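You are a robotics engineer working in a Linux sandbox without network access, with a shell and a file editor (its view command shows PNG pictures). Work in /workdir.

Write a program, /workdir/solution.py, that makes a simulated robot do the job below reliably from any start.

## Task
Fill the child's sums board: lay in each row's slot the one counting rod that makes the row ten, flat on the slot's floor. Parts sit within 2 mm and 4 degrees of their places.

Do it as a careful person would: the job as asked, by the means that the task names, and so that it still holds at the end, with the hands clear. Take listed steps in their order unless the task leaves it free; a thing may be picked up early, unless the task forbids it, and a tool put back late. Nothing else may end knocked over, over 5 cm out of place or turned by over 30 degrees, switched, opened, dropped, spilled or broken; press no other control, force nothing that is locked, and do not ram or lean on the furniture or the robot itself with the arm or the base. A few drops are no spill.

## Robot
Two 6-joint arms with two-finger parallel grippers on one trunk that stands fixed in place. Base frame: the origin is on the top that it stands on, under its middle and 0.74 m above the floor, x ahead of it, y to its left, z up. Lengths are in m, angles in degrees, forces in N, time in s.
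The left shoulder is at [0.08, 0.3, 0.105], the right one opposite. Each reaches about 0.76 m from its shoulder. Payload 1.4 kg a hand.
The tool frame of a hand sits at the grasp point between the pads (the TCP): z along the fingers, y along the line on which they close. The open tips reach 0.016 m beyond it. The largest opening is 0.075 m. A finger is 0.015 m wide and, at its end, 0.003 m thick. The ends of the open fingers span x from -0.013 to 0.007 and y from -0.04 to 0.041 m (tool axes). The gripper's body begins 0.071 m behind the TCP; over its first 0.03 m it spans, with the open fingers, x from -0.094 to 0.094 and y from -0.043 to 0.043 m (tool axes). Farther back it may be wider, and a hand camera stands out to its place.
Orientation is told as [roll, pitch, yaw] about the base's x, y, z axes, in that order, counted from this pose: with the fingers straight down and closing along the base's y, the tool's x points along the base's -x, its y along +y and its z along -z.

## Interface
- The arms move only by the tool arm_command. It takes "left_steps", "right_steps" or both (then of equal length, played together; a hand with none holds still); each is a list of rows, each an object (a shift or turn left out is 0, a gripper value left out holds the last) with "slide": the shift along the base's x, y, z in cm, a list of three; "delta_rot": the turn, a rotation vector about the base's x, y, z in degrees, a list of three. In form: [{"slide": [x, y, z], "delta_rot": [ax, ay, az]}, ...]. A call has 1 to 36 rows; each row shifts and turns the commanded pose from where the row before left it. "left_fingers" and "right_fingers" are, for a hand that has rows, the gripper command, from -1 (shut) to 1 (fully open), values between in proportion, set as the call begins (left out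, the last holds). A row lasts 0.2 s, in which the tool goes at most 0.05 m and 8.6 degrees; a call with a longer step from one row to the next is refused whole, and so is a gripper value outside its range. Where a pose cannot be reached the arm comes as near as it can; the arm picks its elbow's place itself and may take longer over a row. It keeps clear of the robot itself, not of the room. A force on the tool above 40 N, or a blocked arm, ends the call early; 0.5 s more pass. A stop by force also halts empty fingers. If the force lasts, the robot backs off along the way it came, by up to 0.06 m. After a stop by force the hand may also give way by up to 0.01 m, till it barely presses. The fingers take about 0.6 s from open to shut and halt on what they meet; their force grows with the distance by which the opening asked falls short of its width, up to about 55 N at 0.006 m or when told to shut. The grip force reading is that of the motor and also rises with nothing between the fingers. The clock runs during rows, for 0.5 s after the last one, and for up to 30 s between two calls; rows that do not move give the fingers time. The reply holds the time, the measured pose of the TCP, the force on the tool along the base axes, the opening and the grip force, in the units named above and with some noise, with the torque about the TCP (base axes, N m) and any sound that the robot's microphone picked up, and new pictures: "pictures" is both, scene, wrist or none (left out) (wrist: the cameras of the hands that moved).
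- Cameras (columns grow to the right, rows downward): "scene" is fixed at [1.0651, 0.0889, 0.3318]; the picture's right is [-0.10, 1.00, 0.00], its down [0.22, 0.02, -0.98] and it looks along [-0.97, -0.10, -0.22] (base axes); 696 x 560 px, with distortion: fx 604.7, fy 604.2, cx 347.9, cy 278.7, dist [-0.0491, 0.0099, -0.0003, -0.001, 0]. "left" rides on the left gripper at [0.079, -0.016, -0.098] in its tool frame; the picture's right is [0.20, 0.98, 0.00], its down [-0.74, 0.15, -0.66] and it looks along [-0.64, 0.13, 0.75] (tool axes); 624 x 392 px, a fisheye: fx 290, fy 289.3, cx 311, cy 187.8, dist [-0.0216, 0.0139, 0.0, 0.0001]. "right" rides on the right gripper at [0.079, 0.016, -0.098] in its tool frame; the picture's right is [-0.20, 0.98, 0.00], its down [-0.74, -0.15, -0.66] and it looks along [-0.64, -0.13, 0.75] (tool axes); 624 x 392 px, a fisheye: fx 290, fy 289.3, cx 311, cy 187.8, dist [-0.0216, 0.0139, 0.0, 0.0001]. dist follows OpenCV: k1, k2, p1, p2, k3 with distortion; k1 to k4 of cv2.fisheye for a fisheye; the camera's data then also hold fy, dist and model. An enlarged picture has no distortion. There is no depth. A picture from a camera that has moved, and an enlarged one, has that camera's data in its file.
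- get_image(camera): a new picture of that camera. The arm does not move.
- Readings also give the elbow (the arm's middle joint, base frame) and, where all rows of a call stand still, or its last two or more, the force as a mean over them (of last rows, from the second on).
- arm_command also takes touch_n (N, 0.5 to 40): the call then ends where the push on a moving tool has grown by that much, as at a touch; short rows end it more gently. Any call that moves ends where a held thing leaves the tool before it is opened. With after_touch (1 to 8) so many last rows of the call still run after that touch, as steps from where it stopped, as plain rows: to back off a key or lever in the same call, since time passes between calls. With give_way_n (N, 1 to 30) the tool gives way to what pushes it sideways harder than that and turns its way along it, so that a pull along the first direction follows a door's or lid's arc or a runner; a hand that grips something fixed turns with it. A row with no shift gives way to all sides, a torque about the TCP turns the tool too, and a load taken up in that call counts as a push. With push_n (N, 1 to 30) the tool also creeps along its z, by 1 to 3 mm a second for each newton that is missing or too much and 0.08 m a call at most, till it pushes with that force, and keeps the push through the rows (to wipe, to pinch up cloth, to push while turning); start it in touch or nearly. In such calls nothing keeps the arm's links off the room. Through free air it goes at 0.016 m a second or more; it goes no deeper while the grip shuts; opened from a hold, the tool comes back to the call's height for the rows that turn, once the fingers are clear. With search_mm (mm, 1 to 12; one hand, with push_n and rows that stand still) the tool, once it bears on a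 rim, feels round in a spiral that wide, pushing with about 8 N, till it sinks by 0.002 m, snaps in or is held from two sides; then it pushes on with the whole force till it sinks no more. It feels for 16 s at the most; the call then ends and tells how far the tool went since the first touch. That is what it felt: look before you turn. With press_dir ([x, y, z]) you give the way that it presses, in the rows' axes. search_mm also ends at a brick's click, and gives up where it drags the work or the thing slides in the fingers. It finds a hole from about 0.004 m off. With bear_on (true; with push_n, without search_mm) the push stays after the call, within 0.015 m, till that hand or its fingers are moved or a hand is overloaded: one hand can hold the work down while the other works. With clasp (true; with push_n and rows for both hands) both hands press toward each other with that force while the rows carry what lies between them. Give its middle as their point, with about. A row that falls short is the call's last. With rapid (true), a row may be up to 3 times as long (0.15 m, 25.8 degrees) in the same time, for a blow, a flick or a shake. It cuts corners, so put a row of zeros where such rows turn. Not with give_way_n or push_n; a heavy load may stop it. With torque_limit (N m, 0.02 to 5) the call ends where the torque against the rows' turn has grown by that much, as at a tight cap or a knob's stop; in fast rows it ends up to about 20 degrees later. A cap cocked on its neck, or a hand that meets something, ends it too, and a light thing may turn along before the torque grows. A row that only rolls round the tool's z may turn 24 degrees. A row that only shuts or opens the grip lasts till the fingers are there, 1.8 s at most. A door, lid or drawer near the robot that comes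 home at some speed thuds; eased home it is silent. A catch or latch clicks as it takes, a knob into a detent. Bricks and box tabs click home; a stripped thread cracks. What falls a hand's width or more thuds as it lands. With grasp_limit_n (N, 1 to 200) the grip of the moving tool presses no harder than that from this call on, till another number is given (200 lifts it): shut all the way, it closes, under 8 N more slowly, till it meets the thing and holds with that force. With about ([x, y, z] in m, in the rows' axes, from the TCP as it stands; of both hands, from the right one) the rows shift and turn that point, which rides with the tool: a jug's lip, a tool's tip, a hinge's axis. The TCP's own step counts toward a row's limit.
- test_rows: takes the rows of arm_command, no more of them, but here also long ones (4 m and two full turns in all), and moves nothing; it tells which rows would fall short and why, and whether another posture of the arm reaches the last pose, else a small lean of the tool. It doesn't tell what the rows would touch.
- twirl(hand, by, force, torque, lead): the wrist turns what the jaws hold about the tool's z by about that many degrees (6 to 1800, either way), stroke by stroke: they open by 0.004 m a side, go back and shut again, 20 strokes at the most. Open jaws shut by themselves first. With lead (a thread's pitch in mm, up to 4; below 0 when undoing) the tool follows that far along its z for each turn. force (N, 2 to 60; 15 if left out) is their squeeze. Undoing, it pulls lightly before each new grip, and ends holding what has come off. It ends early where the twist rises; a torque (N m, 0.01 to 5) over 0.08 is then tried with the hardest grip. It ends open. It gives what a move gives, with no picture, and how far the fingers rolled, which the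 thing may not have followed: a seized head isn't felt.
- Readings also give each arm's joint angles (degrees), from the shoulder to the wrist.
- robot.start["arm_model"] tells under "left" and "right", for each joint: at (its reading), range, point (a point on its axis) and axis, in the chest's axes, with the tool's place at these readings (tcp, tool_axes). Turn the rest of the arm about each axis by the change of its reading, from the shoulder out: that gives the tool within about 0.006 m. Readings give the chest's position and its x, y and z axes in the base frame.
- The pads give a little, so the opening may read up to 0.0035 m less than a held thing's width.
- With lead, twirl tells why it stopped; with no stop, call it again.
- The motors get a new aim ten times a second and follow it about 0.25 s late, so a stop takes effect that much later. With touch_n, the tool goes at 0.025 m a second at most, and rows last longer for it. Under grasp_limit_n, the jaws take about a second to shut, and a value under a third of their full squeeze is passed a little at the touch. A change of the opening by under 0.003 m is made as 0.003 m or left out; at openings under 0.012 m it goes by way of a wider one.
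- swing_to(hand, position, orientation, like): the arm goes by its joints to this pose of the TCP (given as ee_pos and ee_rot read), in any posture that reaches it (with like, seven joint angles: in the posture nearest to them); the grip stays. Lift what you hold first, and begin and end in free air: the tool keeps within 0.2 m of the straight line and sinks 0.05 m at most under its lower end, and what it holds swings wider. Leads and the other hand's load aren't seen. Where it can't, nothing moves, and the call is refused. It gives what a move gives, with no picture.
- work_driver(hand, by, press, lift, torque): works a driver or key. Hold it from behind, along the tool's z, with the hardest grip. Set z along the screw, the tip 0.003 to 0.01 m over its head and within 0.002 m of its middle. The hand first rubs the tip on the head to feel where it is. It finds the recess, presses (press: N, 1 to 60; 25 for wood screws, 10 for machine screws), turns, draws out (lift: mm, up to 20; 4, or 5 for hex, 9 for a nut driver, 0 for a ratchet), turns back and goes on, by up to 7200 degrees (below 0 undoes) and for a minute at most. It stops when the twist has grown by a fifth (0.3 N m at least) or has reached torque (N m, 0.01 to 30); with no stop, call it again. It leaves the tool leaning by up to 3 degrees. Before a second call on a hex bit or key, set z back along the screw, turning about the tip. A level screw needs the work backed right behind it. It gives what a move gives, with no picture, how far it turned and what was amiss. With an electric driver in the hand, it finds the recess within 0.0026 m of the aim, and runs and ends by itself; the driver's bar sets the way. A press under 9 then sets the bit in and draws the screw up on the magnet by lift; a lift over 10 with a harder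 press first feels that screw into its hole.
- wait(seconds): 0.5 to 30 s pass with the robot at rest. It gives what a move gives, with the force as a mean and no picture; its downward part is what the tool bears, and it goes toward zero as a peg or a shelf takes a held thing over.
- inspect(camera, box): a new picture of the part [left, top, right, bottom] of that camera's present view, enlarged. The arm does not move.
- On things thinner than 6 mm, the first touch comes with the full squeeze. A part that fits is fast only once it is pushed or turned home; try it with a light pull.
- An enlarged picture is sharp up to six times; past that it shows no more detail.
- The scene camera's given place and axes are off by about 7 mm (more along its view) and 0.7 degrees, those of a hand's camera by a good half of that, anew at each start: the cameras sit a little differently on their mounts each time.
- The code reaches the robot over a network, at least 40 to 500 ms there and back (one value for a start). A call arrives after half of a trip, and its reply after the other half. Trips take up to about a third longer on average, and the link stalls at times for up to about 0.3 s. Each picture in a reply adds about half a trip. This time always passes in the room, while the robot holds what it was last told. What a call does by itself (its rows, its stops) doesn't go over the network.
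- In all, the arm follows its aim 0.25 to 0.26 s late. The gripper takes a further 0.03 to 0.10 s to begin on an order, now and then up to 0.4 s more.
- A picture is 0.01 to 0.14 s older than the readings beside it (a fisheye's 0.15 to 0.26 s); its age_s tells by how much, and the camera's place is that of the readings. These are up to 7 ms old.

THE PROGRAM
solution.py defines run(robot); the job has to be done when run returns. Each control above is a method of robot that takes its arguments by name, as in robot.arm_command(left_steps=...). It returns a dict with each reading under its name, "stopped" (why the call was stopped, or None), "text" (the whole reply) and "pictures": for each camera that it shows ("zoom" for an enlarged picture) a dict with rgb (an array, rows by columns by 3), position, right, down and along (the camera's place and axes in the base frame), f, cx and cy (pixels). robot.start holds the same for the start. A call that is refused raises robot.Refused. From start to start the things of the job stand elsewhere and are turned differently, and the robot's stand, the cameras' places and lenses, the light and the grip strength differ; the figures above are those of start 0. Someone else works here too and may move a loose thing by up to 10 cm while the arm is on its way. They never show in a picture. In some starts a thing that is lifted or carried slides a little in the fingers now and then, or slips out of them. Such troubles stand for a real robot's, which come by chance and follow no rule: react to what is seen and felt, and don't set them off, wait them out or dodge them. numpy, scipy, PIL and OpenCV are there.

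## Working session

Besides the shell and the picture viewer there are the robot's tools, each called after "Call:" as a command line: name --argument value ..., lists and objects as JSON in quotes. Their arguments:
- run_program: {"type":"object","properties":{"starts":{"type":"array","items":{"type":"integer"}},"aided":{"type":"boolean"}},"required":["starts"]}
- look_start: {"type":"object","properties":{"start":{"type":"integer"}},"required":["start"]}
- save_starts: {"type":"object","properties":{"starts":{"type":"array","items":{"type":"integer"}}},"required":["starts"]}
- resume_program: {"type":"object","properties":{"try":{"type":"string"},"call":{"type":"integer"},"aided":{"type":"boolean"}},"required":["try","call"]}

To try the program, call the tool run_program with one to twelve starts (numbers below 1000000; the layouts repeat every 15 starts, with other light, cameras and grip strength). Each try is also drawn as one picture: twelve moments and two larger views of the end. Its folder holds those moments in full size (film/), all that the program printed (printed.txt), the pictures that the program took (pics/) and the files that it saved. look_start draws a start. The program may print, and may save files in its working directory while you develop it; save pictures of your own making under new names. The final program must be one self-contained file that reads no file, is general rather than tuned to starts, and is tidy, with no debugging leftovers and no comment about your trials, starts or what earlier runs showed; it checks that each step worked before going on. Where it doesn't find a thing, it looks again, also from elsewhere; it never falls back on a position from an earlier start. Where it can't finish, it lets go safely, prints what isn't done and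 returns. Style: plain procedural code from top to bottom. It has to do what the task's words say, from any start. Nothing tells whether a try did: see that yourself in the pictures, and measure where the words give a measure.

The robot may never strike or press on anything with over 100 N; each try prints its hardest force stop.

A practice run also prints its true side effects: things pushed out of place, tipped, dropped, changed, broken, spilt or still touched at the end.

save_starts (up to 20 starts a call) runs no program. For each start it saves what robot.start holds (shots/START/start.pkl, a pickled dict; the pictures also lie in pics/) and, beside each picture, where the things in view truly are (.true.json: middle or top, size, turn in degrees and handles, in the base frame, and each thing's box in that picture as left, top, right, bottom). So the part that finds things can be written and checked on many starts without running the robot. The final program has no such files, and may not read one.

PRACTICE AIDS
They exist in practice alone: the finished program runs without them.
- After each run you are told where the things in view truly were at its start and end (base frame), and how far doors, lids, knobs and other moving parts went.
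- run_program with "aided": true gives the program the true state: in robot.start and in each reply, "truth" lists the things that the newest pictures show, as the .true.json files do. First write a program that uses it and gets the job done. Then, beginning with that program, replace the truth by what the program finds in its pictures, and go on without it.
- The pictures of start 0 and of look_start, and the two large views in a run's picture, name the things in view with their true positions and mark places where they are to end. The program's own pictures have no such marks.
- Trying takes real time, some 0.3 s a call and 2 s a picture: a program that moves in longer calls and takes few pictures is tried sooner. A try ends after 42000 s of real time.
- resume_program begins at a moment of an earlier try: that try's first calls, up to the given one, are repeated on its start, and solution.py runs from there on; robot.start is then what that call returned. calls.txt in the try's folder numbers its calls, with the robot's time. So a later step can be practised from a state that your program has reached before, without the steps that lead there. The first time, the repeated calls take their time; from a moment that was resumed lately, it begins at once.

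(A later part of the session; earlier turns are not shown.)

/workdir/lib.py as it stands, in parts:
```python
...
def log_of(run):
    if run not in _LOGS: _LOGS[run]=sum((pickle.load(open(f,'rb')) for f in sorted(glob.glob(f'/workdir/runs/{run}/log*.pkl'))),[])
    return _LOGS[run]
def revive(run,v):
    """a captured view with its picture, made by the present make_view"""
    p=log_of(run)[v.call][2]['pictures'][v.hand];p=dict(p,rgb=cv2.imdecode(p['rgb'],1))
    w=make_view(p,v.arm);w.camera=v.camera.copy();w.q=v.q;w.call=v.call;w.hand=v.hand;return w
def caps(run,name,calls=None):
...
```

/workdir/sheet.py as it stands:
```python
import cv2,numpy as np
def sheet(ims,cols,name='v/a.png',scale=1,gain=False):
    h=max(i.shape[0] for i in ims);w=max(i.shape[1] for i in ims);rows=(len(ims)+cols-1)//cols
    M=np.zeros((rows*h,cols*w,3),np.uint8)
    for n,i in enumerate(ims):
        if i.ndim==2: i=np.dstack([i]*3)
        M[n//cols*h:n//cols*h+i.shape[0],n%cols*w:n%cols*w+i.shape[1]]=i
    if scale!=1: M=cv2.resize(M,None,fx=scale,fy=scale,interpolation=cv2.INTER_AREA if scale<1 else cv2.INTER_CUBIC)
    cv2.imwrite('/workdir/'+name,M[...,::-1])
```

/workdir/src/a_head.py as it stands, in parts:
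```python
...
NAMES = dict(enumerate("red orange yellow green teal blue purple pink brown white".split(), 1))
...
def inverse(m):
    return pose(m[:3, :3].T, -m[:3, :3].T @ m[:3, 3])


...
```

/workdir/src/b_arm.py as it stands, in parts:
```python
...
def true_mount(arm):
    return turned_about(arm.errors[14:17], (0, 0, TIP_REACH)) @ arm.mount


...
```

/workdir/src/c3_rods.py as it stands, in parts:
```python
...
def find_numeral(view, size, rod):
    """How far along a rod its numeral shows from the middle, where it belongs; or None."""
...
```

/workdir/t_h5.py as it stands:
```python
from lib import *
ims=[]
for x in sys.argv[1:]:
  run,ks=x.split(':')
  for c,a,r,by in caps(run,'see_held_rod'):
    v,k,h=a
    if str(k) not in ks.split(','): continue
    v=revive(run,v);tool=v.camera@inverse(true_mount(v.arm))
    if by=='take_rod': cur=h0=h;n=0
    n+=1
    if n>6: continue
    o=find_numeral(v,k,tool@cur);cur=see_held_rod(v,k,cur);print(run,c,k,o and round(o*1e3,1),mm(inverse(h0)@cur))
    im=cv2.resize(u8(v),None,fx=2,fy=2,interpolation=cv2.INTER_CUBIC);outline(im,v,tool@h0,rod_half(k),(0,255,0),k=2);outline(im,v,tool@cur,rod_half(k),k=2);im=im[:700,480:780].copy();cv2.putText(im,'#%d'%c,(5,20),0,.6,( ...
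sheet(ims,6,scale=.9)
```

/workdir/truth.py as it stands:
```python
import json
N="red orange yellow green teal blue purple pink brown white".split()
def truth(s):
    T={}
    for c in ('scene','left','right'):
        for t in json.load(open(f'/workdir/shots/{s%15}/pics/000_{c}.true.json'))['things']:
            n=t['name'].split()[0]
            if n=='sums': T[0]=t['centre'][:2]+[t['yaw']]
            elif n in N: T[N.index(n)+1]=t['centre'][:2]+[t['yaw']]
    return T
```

View /workdir/runs/014_start11/film.png

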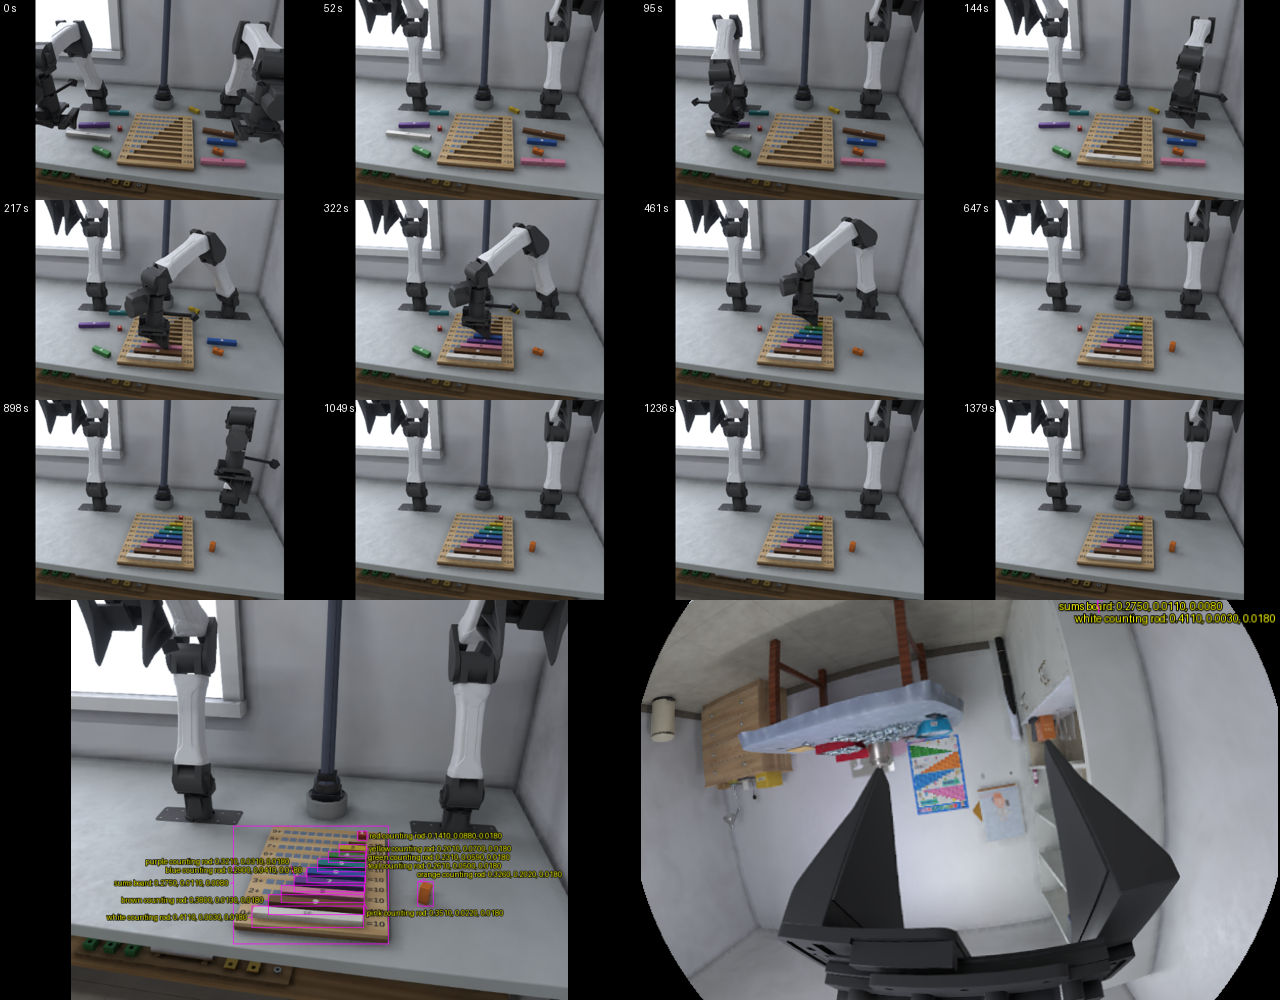

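```bash
cd /workdir && cat > tt.py <<'E'
from lib import *
for x in sys.argv[1:]:
    run,cs,k=x.split(':');a,b=map(int,cs.split(','));L=log_of(run);print('==',x)
    for i in range(a,b+1):
        n,kw,r=L[i]
        if r is None or n=='test_rows': continue
        hand='left' if 'left_steps' in kw or kw.get('hand')=='left' or kw.get('camera')=='left' else 'right'
        T={t['name'].split()[0]:t for t in r.get('truth',[])};t=T.get(NAMES[int(k)])
        print(i,n[:5],hand[0],len(kw.get(hand+'_steps',[])),'t',r['t'],'tcp',np.round(np.array(r[hand+'_ee_pos'])*1e3).astype(int),'op',round(r[hand+'_opening']*1e3,1),'gf',r[hand+'_grasp_force'],r.get('sound',''),'PIC' if r['pictures'] else '',t and r['pictures'] and (np.round(np.array(t['centre'])*1e3).astype(int),t['yaw'],t['tilt'],t['foot_top_z']) or '')
E
python tt.py 014_start11:135,146:2 014_start1:28,56:9 014_start1:74,84:8; python - <<'E'
from lib import *
print(log_of('014_start11')[140][2]['text'])
E
```

```text
== 014_start11:135,146:2
135 arm_c l 12 t 474.7 tcp [345 223  68] op 32.0 gf 0.1  PIC (array([340, 221,   9]), 63.0, 0, [0.0, 0.018])
136 arm_c l 7 t 477.2 tcp [341 217  42] op 32.0 gf 0.0  PIC (array([340, 221,   9]), 63.0, 0, [0.0, 0.018])
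137 arm_c l 9 t 480.1 tcp [343 221  21] op 32.0 gf 0.1  PIC (array([340, 221,   9]), 63.0, 0, [0.0, 0.018])
138 arm_c l 3 t 481.6 tcp [343 222  20] op 17.0 gf 57.6   
139 arm_c l 7 t 483.9 tcp [342 223  67] op 17.0 gf 57.8  PIC (array([338, 222,  55]), 63.0, 0, [0.046, 0.065])
140 arm_c l 12 t 485.9 tcp [302 168  68] op 0.0 gf 44.5  PIC (array([326, 202,  18]), 64.0, 90, [0.0, 0.036])
141 swing l 0 t 487.1 tcp [303 167  68] op 0.0 gf 44.3   
142 arm_c l 3 t 488.4 tcp [303 168  68] op 25.8 gf 0.0   
143 arm_c l 4 t 490.0 tcp [301 170  98] op 25.8 gf 0.1   
144 arm_c l 5 t 491.9 tcp [301 172 129] op 32.0 gf 0.1  PIC (array([326, 202,  18]), 64.0, 90, [0.0, 0.036])
145 arm_c l 6 t 494.3 tcp [295 215 212] op 74.8 gf 0.1  PIC (array([326, 202,  18]), 64.0, 90, [0.0, 0.036])
146 arm_c l 23 t 500.2 tcp [245 197 200] op 74.8 gf 0.0  PIC (array([326, 202,  18]), 64.0, 90, [0.0, 0.036])
== 014_start1:28,56:9
28 arm_c l 15 t 108.7 tcp [398 483  72] op 31.9 gf 0.1  PIC (array([411, 500,   9]), 62.0, 0, [0.0, 0.018])
29 arm_c l 7 t 111.6 tcp [401 479  44] op 31.9 gf 0.1  PIC (array([411, 500,   9]), 62.0, 0, [0.0, 0.018])
30 arm_c l 8 t 114.2 tcp [400 478  23] op 31.9 gf 0.1  PIC (array([411, 500,   9]), 62.0, 0, [0.0, 0.018])
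31 arm_c l 3 t 115.9 tcp [400 478  23] op 17.1 gf 54.9   
32 arm_c l 7 t 117.5 tcp [402 476  67] op 0.0 gf 42.1  PIC (array([412, 498,   9]), 61.0, 0, [0.0, 0.018])
33 swing l 0 t 118.6 tcp [402 477  66] op 0.0 gf 42.6   
t: 485.9
left_ee_pos: [0.3018, 0.1675, 0.0675]
left_ee_rot: [-3.5, -5.1, -112.0]
left_force: [-1.6, 1.5, -0.5]
left_ft_torque: [0.04, -0.11, -0.03]
left_opening: 0.0
left_grasp_force: 44.5
left_joint angles: [34.2, 6.1, 0.0, 110.7, 65.6, 84.3, -78.1]
left_elbow: [0.1, 0.2728, 0.368]
right_ee_pos: [0.2913, -0.3038, 0.4176]
right_ee_rot: [0.4, -55.9, -1.5]
right_force: [1.4, 0.0, 1.0]
right_ft_torque: [-0.01, -0.02, -0.02]
right_opening: 0.032
right_grasp_force: 0.0
right_joint angles: [-1.0, -15.1, 0.0, 53.7, 85.5, 90.0, 0.3]
right_elbow: [0.011, -0.2991, 0.3598]
left joints allow a turn about the tool's z of: [30.0, -210.0]
chest position: [0.0001, 0.0, 0.1052]
chest axes: [[1.0, 0.0, 0.0], [0.0, 1.0, 0.0], [0.0, 0.0, 1.0]]
stopped in row 5 (left hand): the held thing left the tool; the commanded pose is now the measured oneTraceback (most recent call last):
  File "/workdir/tt.py", line 9, in <module>
    print(i,n[:5],hand[0],len(kw.get(hand+'_steps',[])),'t',r['t'],'tcp',np.round(np.array(r[hand+'_ee_pos'])*1e3).astype(int),'op',round(r[hand+'_opening']*1e3,1),'gf',r[hand+'_grasp_force'],r.get('sound',''),'PIC' if r['pictures'] else '',t and r['pictures'] and (np.round(np.array(t['centre'])*1e3).astype(int),t['yaw'],t['tilt'],t['foot_top_z']) or '')
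                                                            ~^^^^^
KeyError: 't'
```

```bash
cd /workdir && sed -n '/ROD 9/,/ROD 8/p' runs/014_start1/notes.txt | cut -c1-170; sed -n '/ROD 9/,/ROD 7/p' runs/014_start13/notes.txt | cut -c1-170;  sed -n '/ROD 2/,/ROD 1 /p' runs/014_start13/notes.txt | cut -c1-170; grep -B3 -A4 slid runs/014_start9/notes.txt runs/014_start12/notes.txt -h| cut -c1-170
```

```text
ROD 9 #26 t 0 ('left', 0.0, 'turn', 180, 'pitch', 0, 'roll', 0, 'reach', 55, 'open', 32, (180, -1))
  !! #32 arm_command stopped in row 6 (left hand): the held thing left the tool; the commanded pose is now the measured one []
 took 9 #34 (0.0, [0.0, 0.1, 0.0, -1.5, 0.0, -0.1])
  !! line_up failed #34
  !! line_up failed #34
  !! line_up failed #34
  !! line_up failed #34
  !! follow #37 9 moved set_down
  !! set_down 9 #37 True
ROD 9 #38 t 0 ('left', 0.0, 'turn', 0, 'pitch', 0, 'roll', 0, 'reach', 55, 'open', 32, (180, -1))
 took 9 #43 (16.7, [0.0, -0.0, 0.0, 0.7, 0.0, 0.3])
  glide #45 near [-4.2, -5.0, 2.6] far [-3.7, 10.7] rp [14.5, 2.9] TRUE [-1, -1, 16] 3 15 14
  glide #46 near [-6.7, -5.9, 4.1] far [-4.2, 13.9] rp [14.9, 3.5] TRUE [-6, -2, 20] 6 20 15
  glide #47 near [-3.5, -5.4, 5.6] far [-5.7, 14.8] rp [14.9, 3.2] TRUE [0, -3, 22] 8 21 15
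  glide #48 near [-7.4, -5.3, 3.9] far [-3.4, 13.2] rp [14.9, 3.4] TRUE [-6, 0, 18] 4 17 15
  bear #50 near [5.3, 4.9, -5.4] far [5.2, -7.9] rp [-1.1, -0.9]
  !! NOT SEATED 9 #53 lay_rod
  !! NOT SEATED 9 #54 inspect_slots
  !! NOT SEATED 9 #55 inspect_slots
  !! NOT SEATED 9 #56 inspect_slots
inspected #56 not done [1, 2, 3, 4, 5, 6, 7, 8, 9]
ROD 9 #58 t 0 ('left', 5.8, 'turn', 0, 'pitch', 0, 'roll', 0, 'reach', 55, 'open', 26, (0, 1))
 took 9 #63 (17.1, [0.0, 0.2, 0.0, -1.3, 0.0, 0.5])
  glide #65 near [-5.9, -5.2, 3.1] far [-3.8, 12.9] rp [14.7, 3.5] TRUE [-4, -2, 17] 2 17 14
  bear #67 near [0.7, 1.5, -7.7] far [0.9, -9.2] rp [-0.5, -0.5]
  seated 9 #70 lay_rod
ROD 8 #71 t 0 ('left', 1.1, 'turn', 180, 'pitch', -8, 'roll', 0, 'reach', 55, 'open', 32, (180, 1))
ROD 9 #29 t 0 ('left', 0.1, 'turn', 180, 'pitch', 0, 'roll', 0, 'reach', 55, 'open', 32, (180, -1))
 took 9 #35 (17.0, [0.0, 0.1, 0.0, 0.7, 0.0, -0.6])
  glide #37 near [-7.8, -5.3, 3.3] far [-3.1, 12.8] rp [14.3, 3.4] TRUE [-7, -1, 19] 5 19 15
  glide #38 near [-5.9, -3.4, 3.7] far [-2.5, 12.4] rp [14.5, 3.1] TRUE [-4, 0, 21] 7 21 15
  glide #39 near [-4.4, -7.9, 7.4] far [-7.2, 16.5] rp [15.4, 3.2] TRUE [-3, -5, 25] 11 25 16
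  glide #40 near [-7.2, -4.8, 3.6] far [-3.2, 13.5] rp [14.9, 3.5] TRUE [-7, 1, 19] 5 20 15
  glide #41 near [-5.2, -7.4, 6.2] far [-7.0, 15.9] rp [15.3, 3.4] TRUE [-3, -4, 23] 9 24 16
  bear #43 near [-0.4, 0.8, -7.6] far [0.6, -5.8] rp [-0.2, 0.6]
  !! NOT SEATED 9 #46 lay_rod
  !! NOT SEATED 9 #47 inspect_slots
  !! NOT SEATED 9 #48 inspect_slots
  !! NOT SEATED 9 #49 inspect_slots
inspected #49 not done [1, 2, 3, 4, 5, 6, 7, 8, 9]
ROD 9 #51 t 0 ('left', 5.7, 'turn', 0, 'pitch', 0, 'roll', 0, 'reach', 55, 'open', 26, (0, 1))
 took 9 #56 (17.0, [0.0, -0.1, 0.0, -1.3, 0.0, -0.2])
  glide #58 near [-6.3, -4.7, 3.5] far [-2.8, 12.6] rp [14.7, 3.3] TRUE [-5, 0, 16] 2 17 14
  glide #59 near [-6.4, -6.0, 3.8] far [-5.0, 13.3] rp [15.0, 3.4] TRUE [-4, -4, 19] 5 19 15
  bear #61 near [0.6, 2.5, -6.5] far [1.8, -7.4] rp [-0.1, -0.3]
  seated 9 #64 lay_rod
ROD 8 #65 t 0 ('left', 1.6, 'turn', 180, 'pitch', -8, 'roll', 0, 'reach', 55, 'open', 32, (180, -1))
  !! reach_down failed #71
 !! NOT TAKEN 8 #73 None
ROD 8 #74 t 0 ('left', 5.1, 'turn', 180, 'pitch', 0, 'roll', 0, 'reach', 55, 'open', 32, (180, 1))
 took 8 #79 (17.0, [0.0, -0.4, 0.0, 2.1, 0.0, -0.4])
  glide #81 near [-5.8, -7.0, 2.3] far [-5.5, 11.2] rp [15.5, 3.6] TRUE [-4, -3, 15] 2 15 16
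  bear #83 near [0.6, -0.3, -8.1] far [-0.1, -8.6] rp [-0.3, -0.2]
  seated 8 #86 lay_rod
ROD 7 #87 t 0 ('left', 0.0, 'turn', 0, 'pitch', 0, 'roll', 0, 'reach', 55, 'open', 32, (0, -1))
ROD 2 #157 t 0 ('left', -0.4, 'turn', 180, 'pitch', 0, 'roll', 0, 'reach', 18, 'open', 32, (180, 1))
 took 2 #162 (17.0, [0.0, -0.1, 0.0, 0.1, 0.0, -1.2])
  glide #164 near [-6.0, -5.9, 2.7] far [-5.1, 7.6] rp [15.4, 8.0] TRUE [-2, -3, 15] 4 13 17
  !! slid #164 [0.0, 12.1, 0.0, 2.3, 0.0, 1.6]
  glide #165 near [-6.6, -6.1, 4.2] far [-5.4, 9.2] rp [15.4, 8.1] TRUE [-5, -3, 16] 6 13 16
  bear #167 near [7.3, 1.1, -1.9] far [0.7, -3.1] rp [-0.8, -1.8]
  !! NOT SEATED 2 #168 put_in
  !! put_in failed #168
  !! slid #170 [0.0, -6.0, 0.0, -1.0, 0.0, -2.5]
  glide #171 near [-5.2, -6.0, 4.7] far [-5.3, 9.6] rp [15.0, 8.0] TRUE [-1, -2, 18] 8 13 15
  bear #173 near [-1.0, 0.0, -7.9] far [-0.1, -7.7] rp [-0.3, 0.3]
  seated 2 #176 lay_rod
ROD 1 #177 t 0 ('left', 1.5, 'turn', 180, 'pitch', 8, 'roll', 0, 'reach', 9, 'open', 32, (180, 1))
  ??  #112 test_rows None ["5 (row 9: the arm would meet the robot's body; short by 0.006 m and 7.0 degrees; another posture of the arm reaches the last pose)"]
  ??  #113 test_rows None [" (row 10: the arm would meet the robot's body; short by 0.019 m and 0.0 degrees; another posture of the arm reaches the last pose)"]
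ROD 5 #114 t 0 ('left', 12.7, 'turn', 0, 'pitch', -8, 'roll', 16, 'reach', 45, 'open', 32, (0, -1))
  !! slid #120 [0.0, 5.6, 0.0, -1.8, 0.0, 2.8]
 took 5 #120 (17.0, [0.0, 5.5, 0.0, -2.7, 0.0, 1.6])
  !! slid #121 [0.0, -5.3, 0.0, 1.4, 0.0, 2.1]
  glide #122 near [-6.4, -4.3, 5.4] far [-4.1, 11.9] rp [14.7, 4.1] TRUE [-4, -2, 18] 5 16 16
  bear #124 near [-0.3, 1.1, -4.5] far [0.9, -5.2] rp [-0.7, -0.5]
  seated 5 #127 lay_rod
ROD 4 #128 t 0 ('left', 1.7, 'turn', 0, 'pitch', -8, 'roll', 0, 'reach', 36, 'open', 32, (0, -1))
--
  bear #85 near [0.2, 0.3, -7.3] far [0.1, -7.3] rp [-0.5, -0.0]
  seated 6 #88 lay_rod
ROD 5 #89 t 0 ('left', 3.5, 'turn', 0, 'pitch', -8, 'roll', 0, 'reach', 45, 'open', 32, (0, -1))
  !! slid #95 [0.0, 11.6, 0.0, 1.1, 0.0, 2.6]
 took 5 #95 (16.9, [0.0, 11.4, 0.0, 1.3, 0.0, 2.9])
  !! slid #96 [0.0, -11.8, 0.0, 1.7, 0.0, 0.7]
  glide #97 near [-5.0, -3.6, 5.6] far [-2.8, 12.4] rp [14.7, 4.4] TRUE [-3, -1, 16] 4 15 15
  glide #98 near [-6.1, -6.1, 4.7] far [-5.1, 11.8] rp [15.0, 4.6] TRUE [-6, -3, 15] 3 14 16
  bear #100 near [0.5, 0.2, -4.4] far [0.0, -4.2] rp [-0.6, 0.1]
  seated 5 #103 lay_rod
```

```bash
cd /workdir && sed -i "s/if r is None or n=='test_rows': continue/if r is None or 't' not in r: continue/" tt.py && python tt.py 014_start1:48,56:9 014_start1:75,84:8 014_start13:41,49:9 014_start3:42,45:9 014_start9:44,47:9| cut -c1-150; export OMP_NUM_THREADS=1 OPENBLAS_NUM_THREADS=1; rm caps/013_start[348].pkl caps/012_start14.pkl; (python replay.py 014_start1 014_start13 014_start9 014_start3 & python replay.py 014_start11 014_start12 014_start10 014_start0; wait)
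```

```text
== 014_start1:48,56:9
48 arm_c l 4 t 150.1 tcp [389 191  48] op 16.7 gf 54.5  PIC (array([403, 213,  36]), 58.0, 15, [0.02, 0.051])
49 arm_c l 36 t 158.8 tcp [377 181  33] op 16.7 gf 54.7   
50 arm_c l 5 t 160.5 tcp [380 179  34] op 16.7 gf 54.8   
51 arm_c l 3 t 162.1 tcp [383 178  34] op 25.8 gf 0.2   
52 arm_c l 4 t 163.6 tcp [382 176  66] op 25.8 gf 0.0   
53 arm_c l 5 t 165.4 tcp [382 175  96] op 31.9 gf 0.1  PIC (array([392, 204,  21]), 57.0, 2, [0.009, 0.034])
54 arm_c l 26 t 172.1 tcp [389 202  89] op 74.5 gf 0.2  PIC (array([392, 204,  21]), 57.0, 2, [0.009, 0.034])
55 arm_c l 8 t 175.2 tcp [390 205  89] op 74.5 gf 0.1  PIC (array([392, 204,  21]), 57.0, 2, [0.009, 0.034])
56 arm_c l 15 t 179.7 tcp [389 199  87] op 74.5 gf 0.1  PIC (array([392, 204,  21]), 57.0, 2, [0.009, 0.034])
== 014_start1:75,84:8
75 arm_c l 8 t 244.4 tcp [537 355  25] op 31.9 gf 0.1  PIC (array([547, 368,   9]), 60.0, 0, [0.0, 0.018])
76 arm_c l 3 t 245.9 tcp [537 355  25] op 16.7 gf 55.2   
77 arm_c l 7 t 248.5 tcp [536 355  74] op 0.0 gf 42.0  PIC (array([534, 372,   9]), 52.0, 0, [0.0, 0.018])
78 swing l 0 t 249.6 tcp [536 355  74] op 0.0 gf 42.3   
80 arm_c l 3 t 251.7 tcp [537 355  75] op 25.8 gf 0.1   
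81 arm_c l 4 t 253.2 tcp [536 354 106] op 25.8 gf 0.0   
82 arm_c l 5 t 255.0 tcp [535 354 137] op 31.9 gf 0.1  PIC (array([534, 372,   9]), 52.0, 0, [0.0, 0.018])
84 arm_c l 5 t 258.6 tcp [524 359  72] op 31.9 gf 0.0  PIC (array([534, 372,   9]), 52.0, 0, [0.0, 0.018])
== 014_start13:41,49:9
41 arm_c l 4 t 152.2 tcp [406 269  52] op 17.0 gf 51.5  PIC (array([410, 299,  41]), 89.0, 16, [0.025, 0.058])
42 arm_c l 36 t 160.8 tcp [400 271  34] op 17.0 gf 52.0   
43 arm_c l 8 t 163.2 tcp [404 269  35] op 17.0 gf 51.6   
44 arm_c l 3 t 164.8 tcp [407 268  35] op 25.8 gf 0.0   
45 arm_c l 4 t 166.3 tcp [407 267  67] op 26.0 gf 0.0   
46 arm_c l 5 t 168.1 tcp [408 264  98] op 32.0 gf 0.0  PIC (array([404, 298,  22]), 89.0, 3, [0.009, 0.034])
47 arm_c l 26 t 174.9 tcp [403 294  89] op 75.0 gf 0.0  PIC (array([404, 298,  22]), 89.0, 3, [0.009, 0.034])
48 arm_c l 8 t 178.2 tcp [405 293  86] op 75.0 gf 0.0  PIC (array([404, 298,  22]), 89.0, 3, [0.009, 0.034])
49 arm_c l 15 t 182.8 tcp [402 300  91] op 75.0 gf 0.1  PIC (array([404, 298,  22]), 89.0, 3, [0.009, 0.034])
== 014_start3:42,45:9
42 arm_c l 3 t 162.8 tcp [379 110  38] op 26.0 gf 0.1   
43 arm_c l 4 t 164.5 tcp [377 110  67] op 26.0 gf 0.0   
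44 arm_c l 5 t 166.5 tcp [377 112  97] op 31.9 gf 0.0  PIC (array([398, 142,  18]), 56.0, 0, [0.009, 0.027])
45 arm_c l 25 t 173.1 tcp [396 134  92] op 75.0 gf 0.0  PIC (array([398, 142,  18]), 56.0, 0, [0.009, 0.027])
== 014_start9:44,47:9
44 arm_c l 3 t 174.4 tcp [405 173  30] op 25.9 gf 0.1   
45 arm_c l 4 t 176.0 tcp [404 174  63] op 25.9 gf 0.0   
46 arm_c l 5 t 177.8 tcp [405 175  94] op 31.9 gf 0.0  PIC (array([406, 194,  18]), 79.0, 0, [0.009, 0.027])
47 arm_c l 26 t 184.7 tcp [407 195  91] op 74.6 gf 0.0  PIC (array([406, 194,  18]), 79.0, 0, [0.009, 0.027])
All ten rods were seen lying in their slots.
014_start1 369
All ten rods were seen lying in their slots.
014_start13 384
All ten rods were seen lying in their slots.
014_start9 336
All ten rods were seen lying in their slots.
014_start3 326
Not done: the orange rod is not in row 8.
014_start11 628
All ten rods were seen lying in their slots.
014_start12 334
All ten rods were seen lying in their slots.
014_start10 374
All ten rods were seen lying in their slots.
014_start0 315
```

```bash
cd /workdir && cat > t_n5.py <<'E'
from lib import *
for run in sys.argv[1:]:
  out=[]
  for c,a,r,by in caps(run,'see_held_rod'):
    v,k,held=a
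    if by=='take_rod': ref=held;out.append(f'| {k}:')
    v=revive(run,v);tool=v.camera@inverse(true_mount(v.arm))
    s=find_numeral(v,k,tool@ref);out.append(('-' if s is None else f'{s*1e3:.1f}')+('' if np.allclose(r,held) else f'*#{c}'))
  print(run,' '.join(out))
E
python t_n5.py 014_start{0,1,3,9,10,11,12,13}; sed -i 's/if n>6: continue/if n>3: continue/' t_h5.py; python t_h5.py 014_start9:5 014_start12:5 014_start13:2 >/dev/null
```

```text
014_start0 | 10: - 0.7 - | 9: -0.9 -1.0 -1.0 -1.0 | 8: - - - - - | 7: -0.4 -0.5 -0.5 | 6: -0.8 -0.6 -0.6 | 5: -2.5 -2.5 -2.6 | 4: -0.8 -0.9 -1.0 | 3: -0.7 - - | 2: -1.9 -2.2 -2.2 | 1: -1.0 -1.0 -1.0
014_start1 | 10: - - - | 9: - | 9: -2.0 -1.8 -1.8 -1.8 -1.8 -1.8 | 9: -0.8 -0.7 -0.7 | 8: 40.9 | 8: 0.7 1.1 1.0 | 7: -1.2 -1.2 -1.2 | 6: -0.1 0.0 0.0 | 5: -0.7 -0.4 -0.4 | 4: -0.3 -0.3 -0.3 | 3: -0.5 -0.5 -0.6 | 2: -1.1 -1.5 - | 1: -0.4 0.1 0.2
014_start3 | 10: - - - | 9: -0.7 -0.7 -0.5 -0.6 -0.5 -0.5 | 8: 2.2 - - - | 7: -0.1 -0.1 -0.1 | 6: 0.4 0.5 0.5 | 5: 0.3 0.1 0.2 | 4: -0.7 -1.0 -1.0 | 3: -2.5 -1.7 - - | 2: - - - | 1: -1.4 -0.2 0.3
014_start9 | 10: - - - - - | 9: -2.3 -2.2 -2.2 | 8: -0.1 -0.0 -0.2 | 7: -1.4 -1.4 -1.4 | 6: -0.8 -0.8 -0.9 | 5: 38.1*#120 -6.2*#121 -6.2 | 4: -0.2 -0.4 -0.4 | 3: - - - | 2: -1.0 - -2.6 | 1: -0.9 -0.8 -0.7 -0.7
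014_start10 | 10: - 1.0 - - - - | 9: -0.8 -0.6 -0.6 -0.6 | 8: - - - | 7: -1.8 -1.7 -1.7 -1.7 -1.8 | 6: -0.2 -0.2 -0.1 -0.2 -0.2 -0.2 -0.1 | 5: 0.1 0.2 0.2 | 4: -0.7 -0.8 -0.8 -0.8 -0.8 | 3: -2.2 - - | 2: -1.3 -1.5 -1.4 | 1: -1.6 -1.5 -1.4 -1.4
014_start11 | 10: - 0.9 - - | 9: -2.6 -2.4 -2.4 -2.4 -2.4 -2.4 -2.4 | 8: -0.3 -0.6 - | 7: -0.7 -0.9 -0.9 | 6: -0.6 -0.7 -0.7 | 5: -0.7 -0.7 -0.7 | 4: -2.4 -2.2 -2.2 | 3: -2.1 -1.0 -1.0 | 2: -2.6 | 1: -0.5 -0.5 -0.4
014_start12 | 10: - - - | 9: -0.6 -0.3 -0.4 -0.3 | 8: - - - | 7: -0.6 -0.6 -0.6 | 6: -0.9 -0.8 -0.8 | 5: 42.4*#95 -0.0*#96 0.1 -0.0 | 4: -0.2 -0.3 -0.3 -0.3 -0.3 | 3: - -3.6 -3.6 | 2: -2.7 -2.8 -3.1 | 1: -0.8 -0.6 -0.4
014_start13 | 10: - - - - - | 9: -3.1 -3.0 -3.0 -2.9 -2.9 -3.0 -2.9 | 9: -0.7 -0.7 -0.7 -0.7 | 8: -0.4 -0.4 -0.4 | 7: -1.0 -0.9 -0.9 | 6: -0.4 -0.3 -0.4 -0.3 | 5: -0.7 -0.8 -0.8 | 4: -0.4 -0.3 -0.3 | 3: -1.9 - - | 2: -0.4 - -11.4*#164 - -*#170 - | 1: -0.3 0.1 0.0
```

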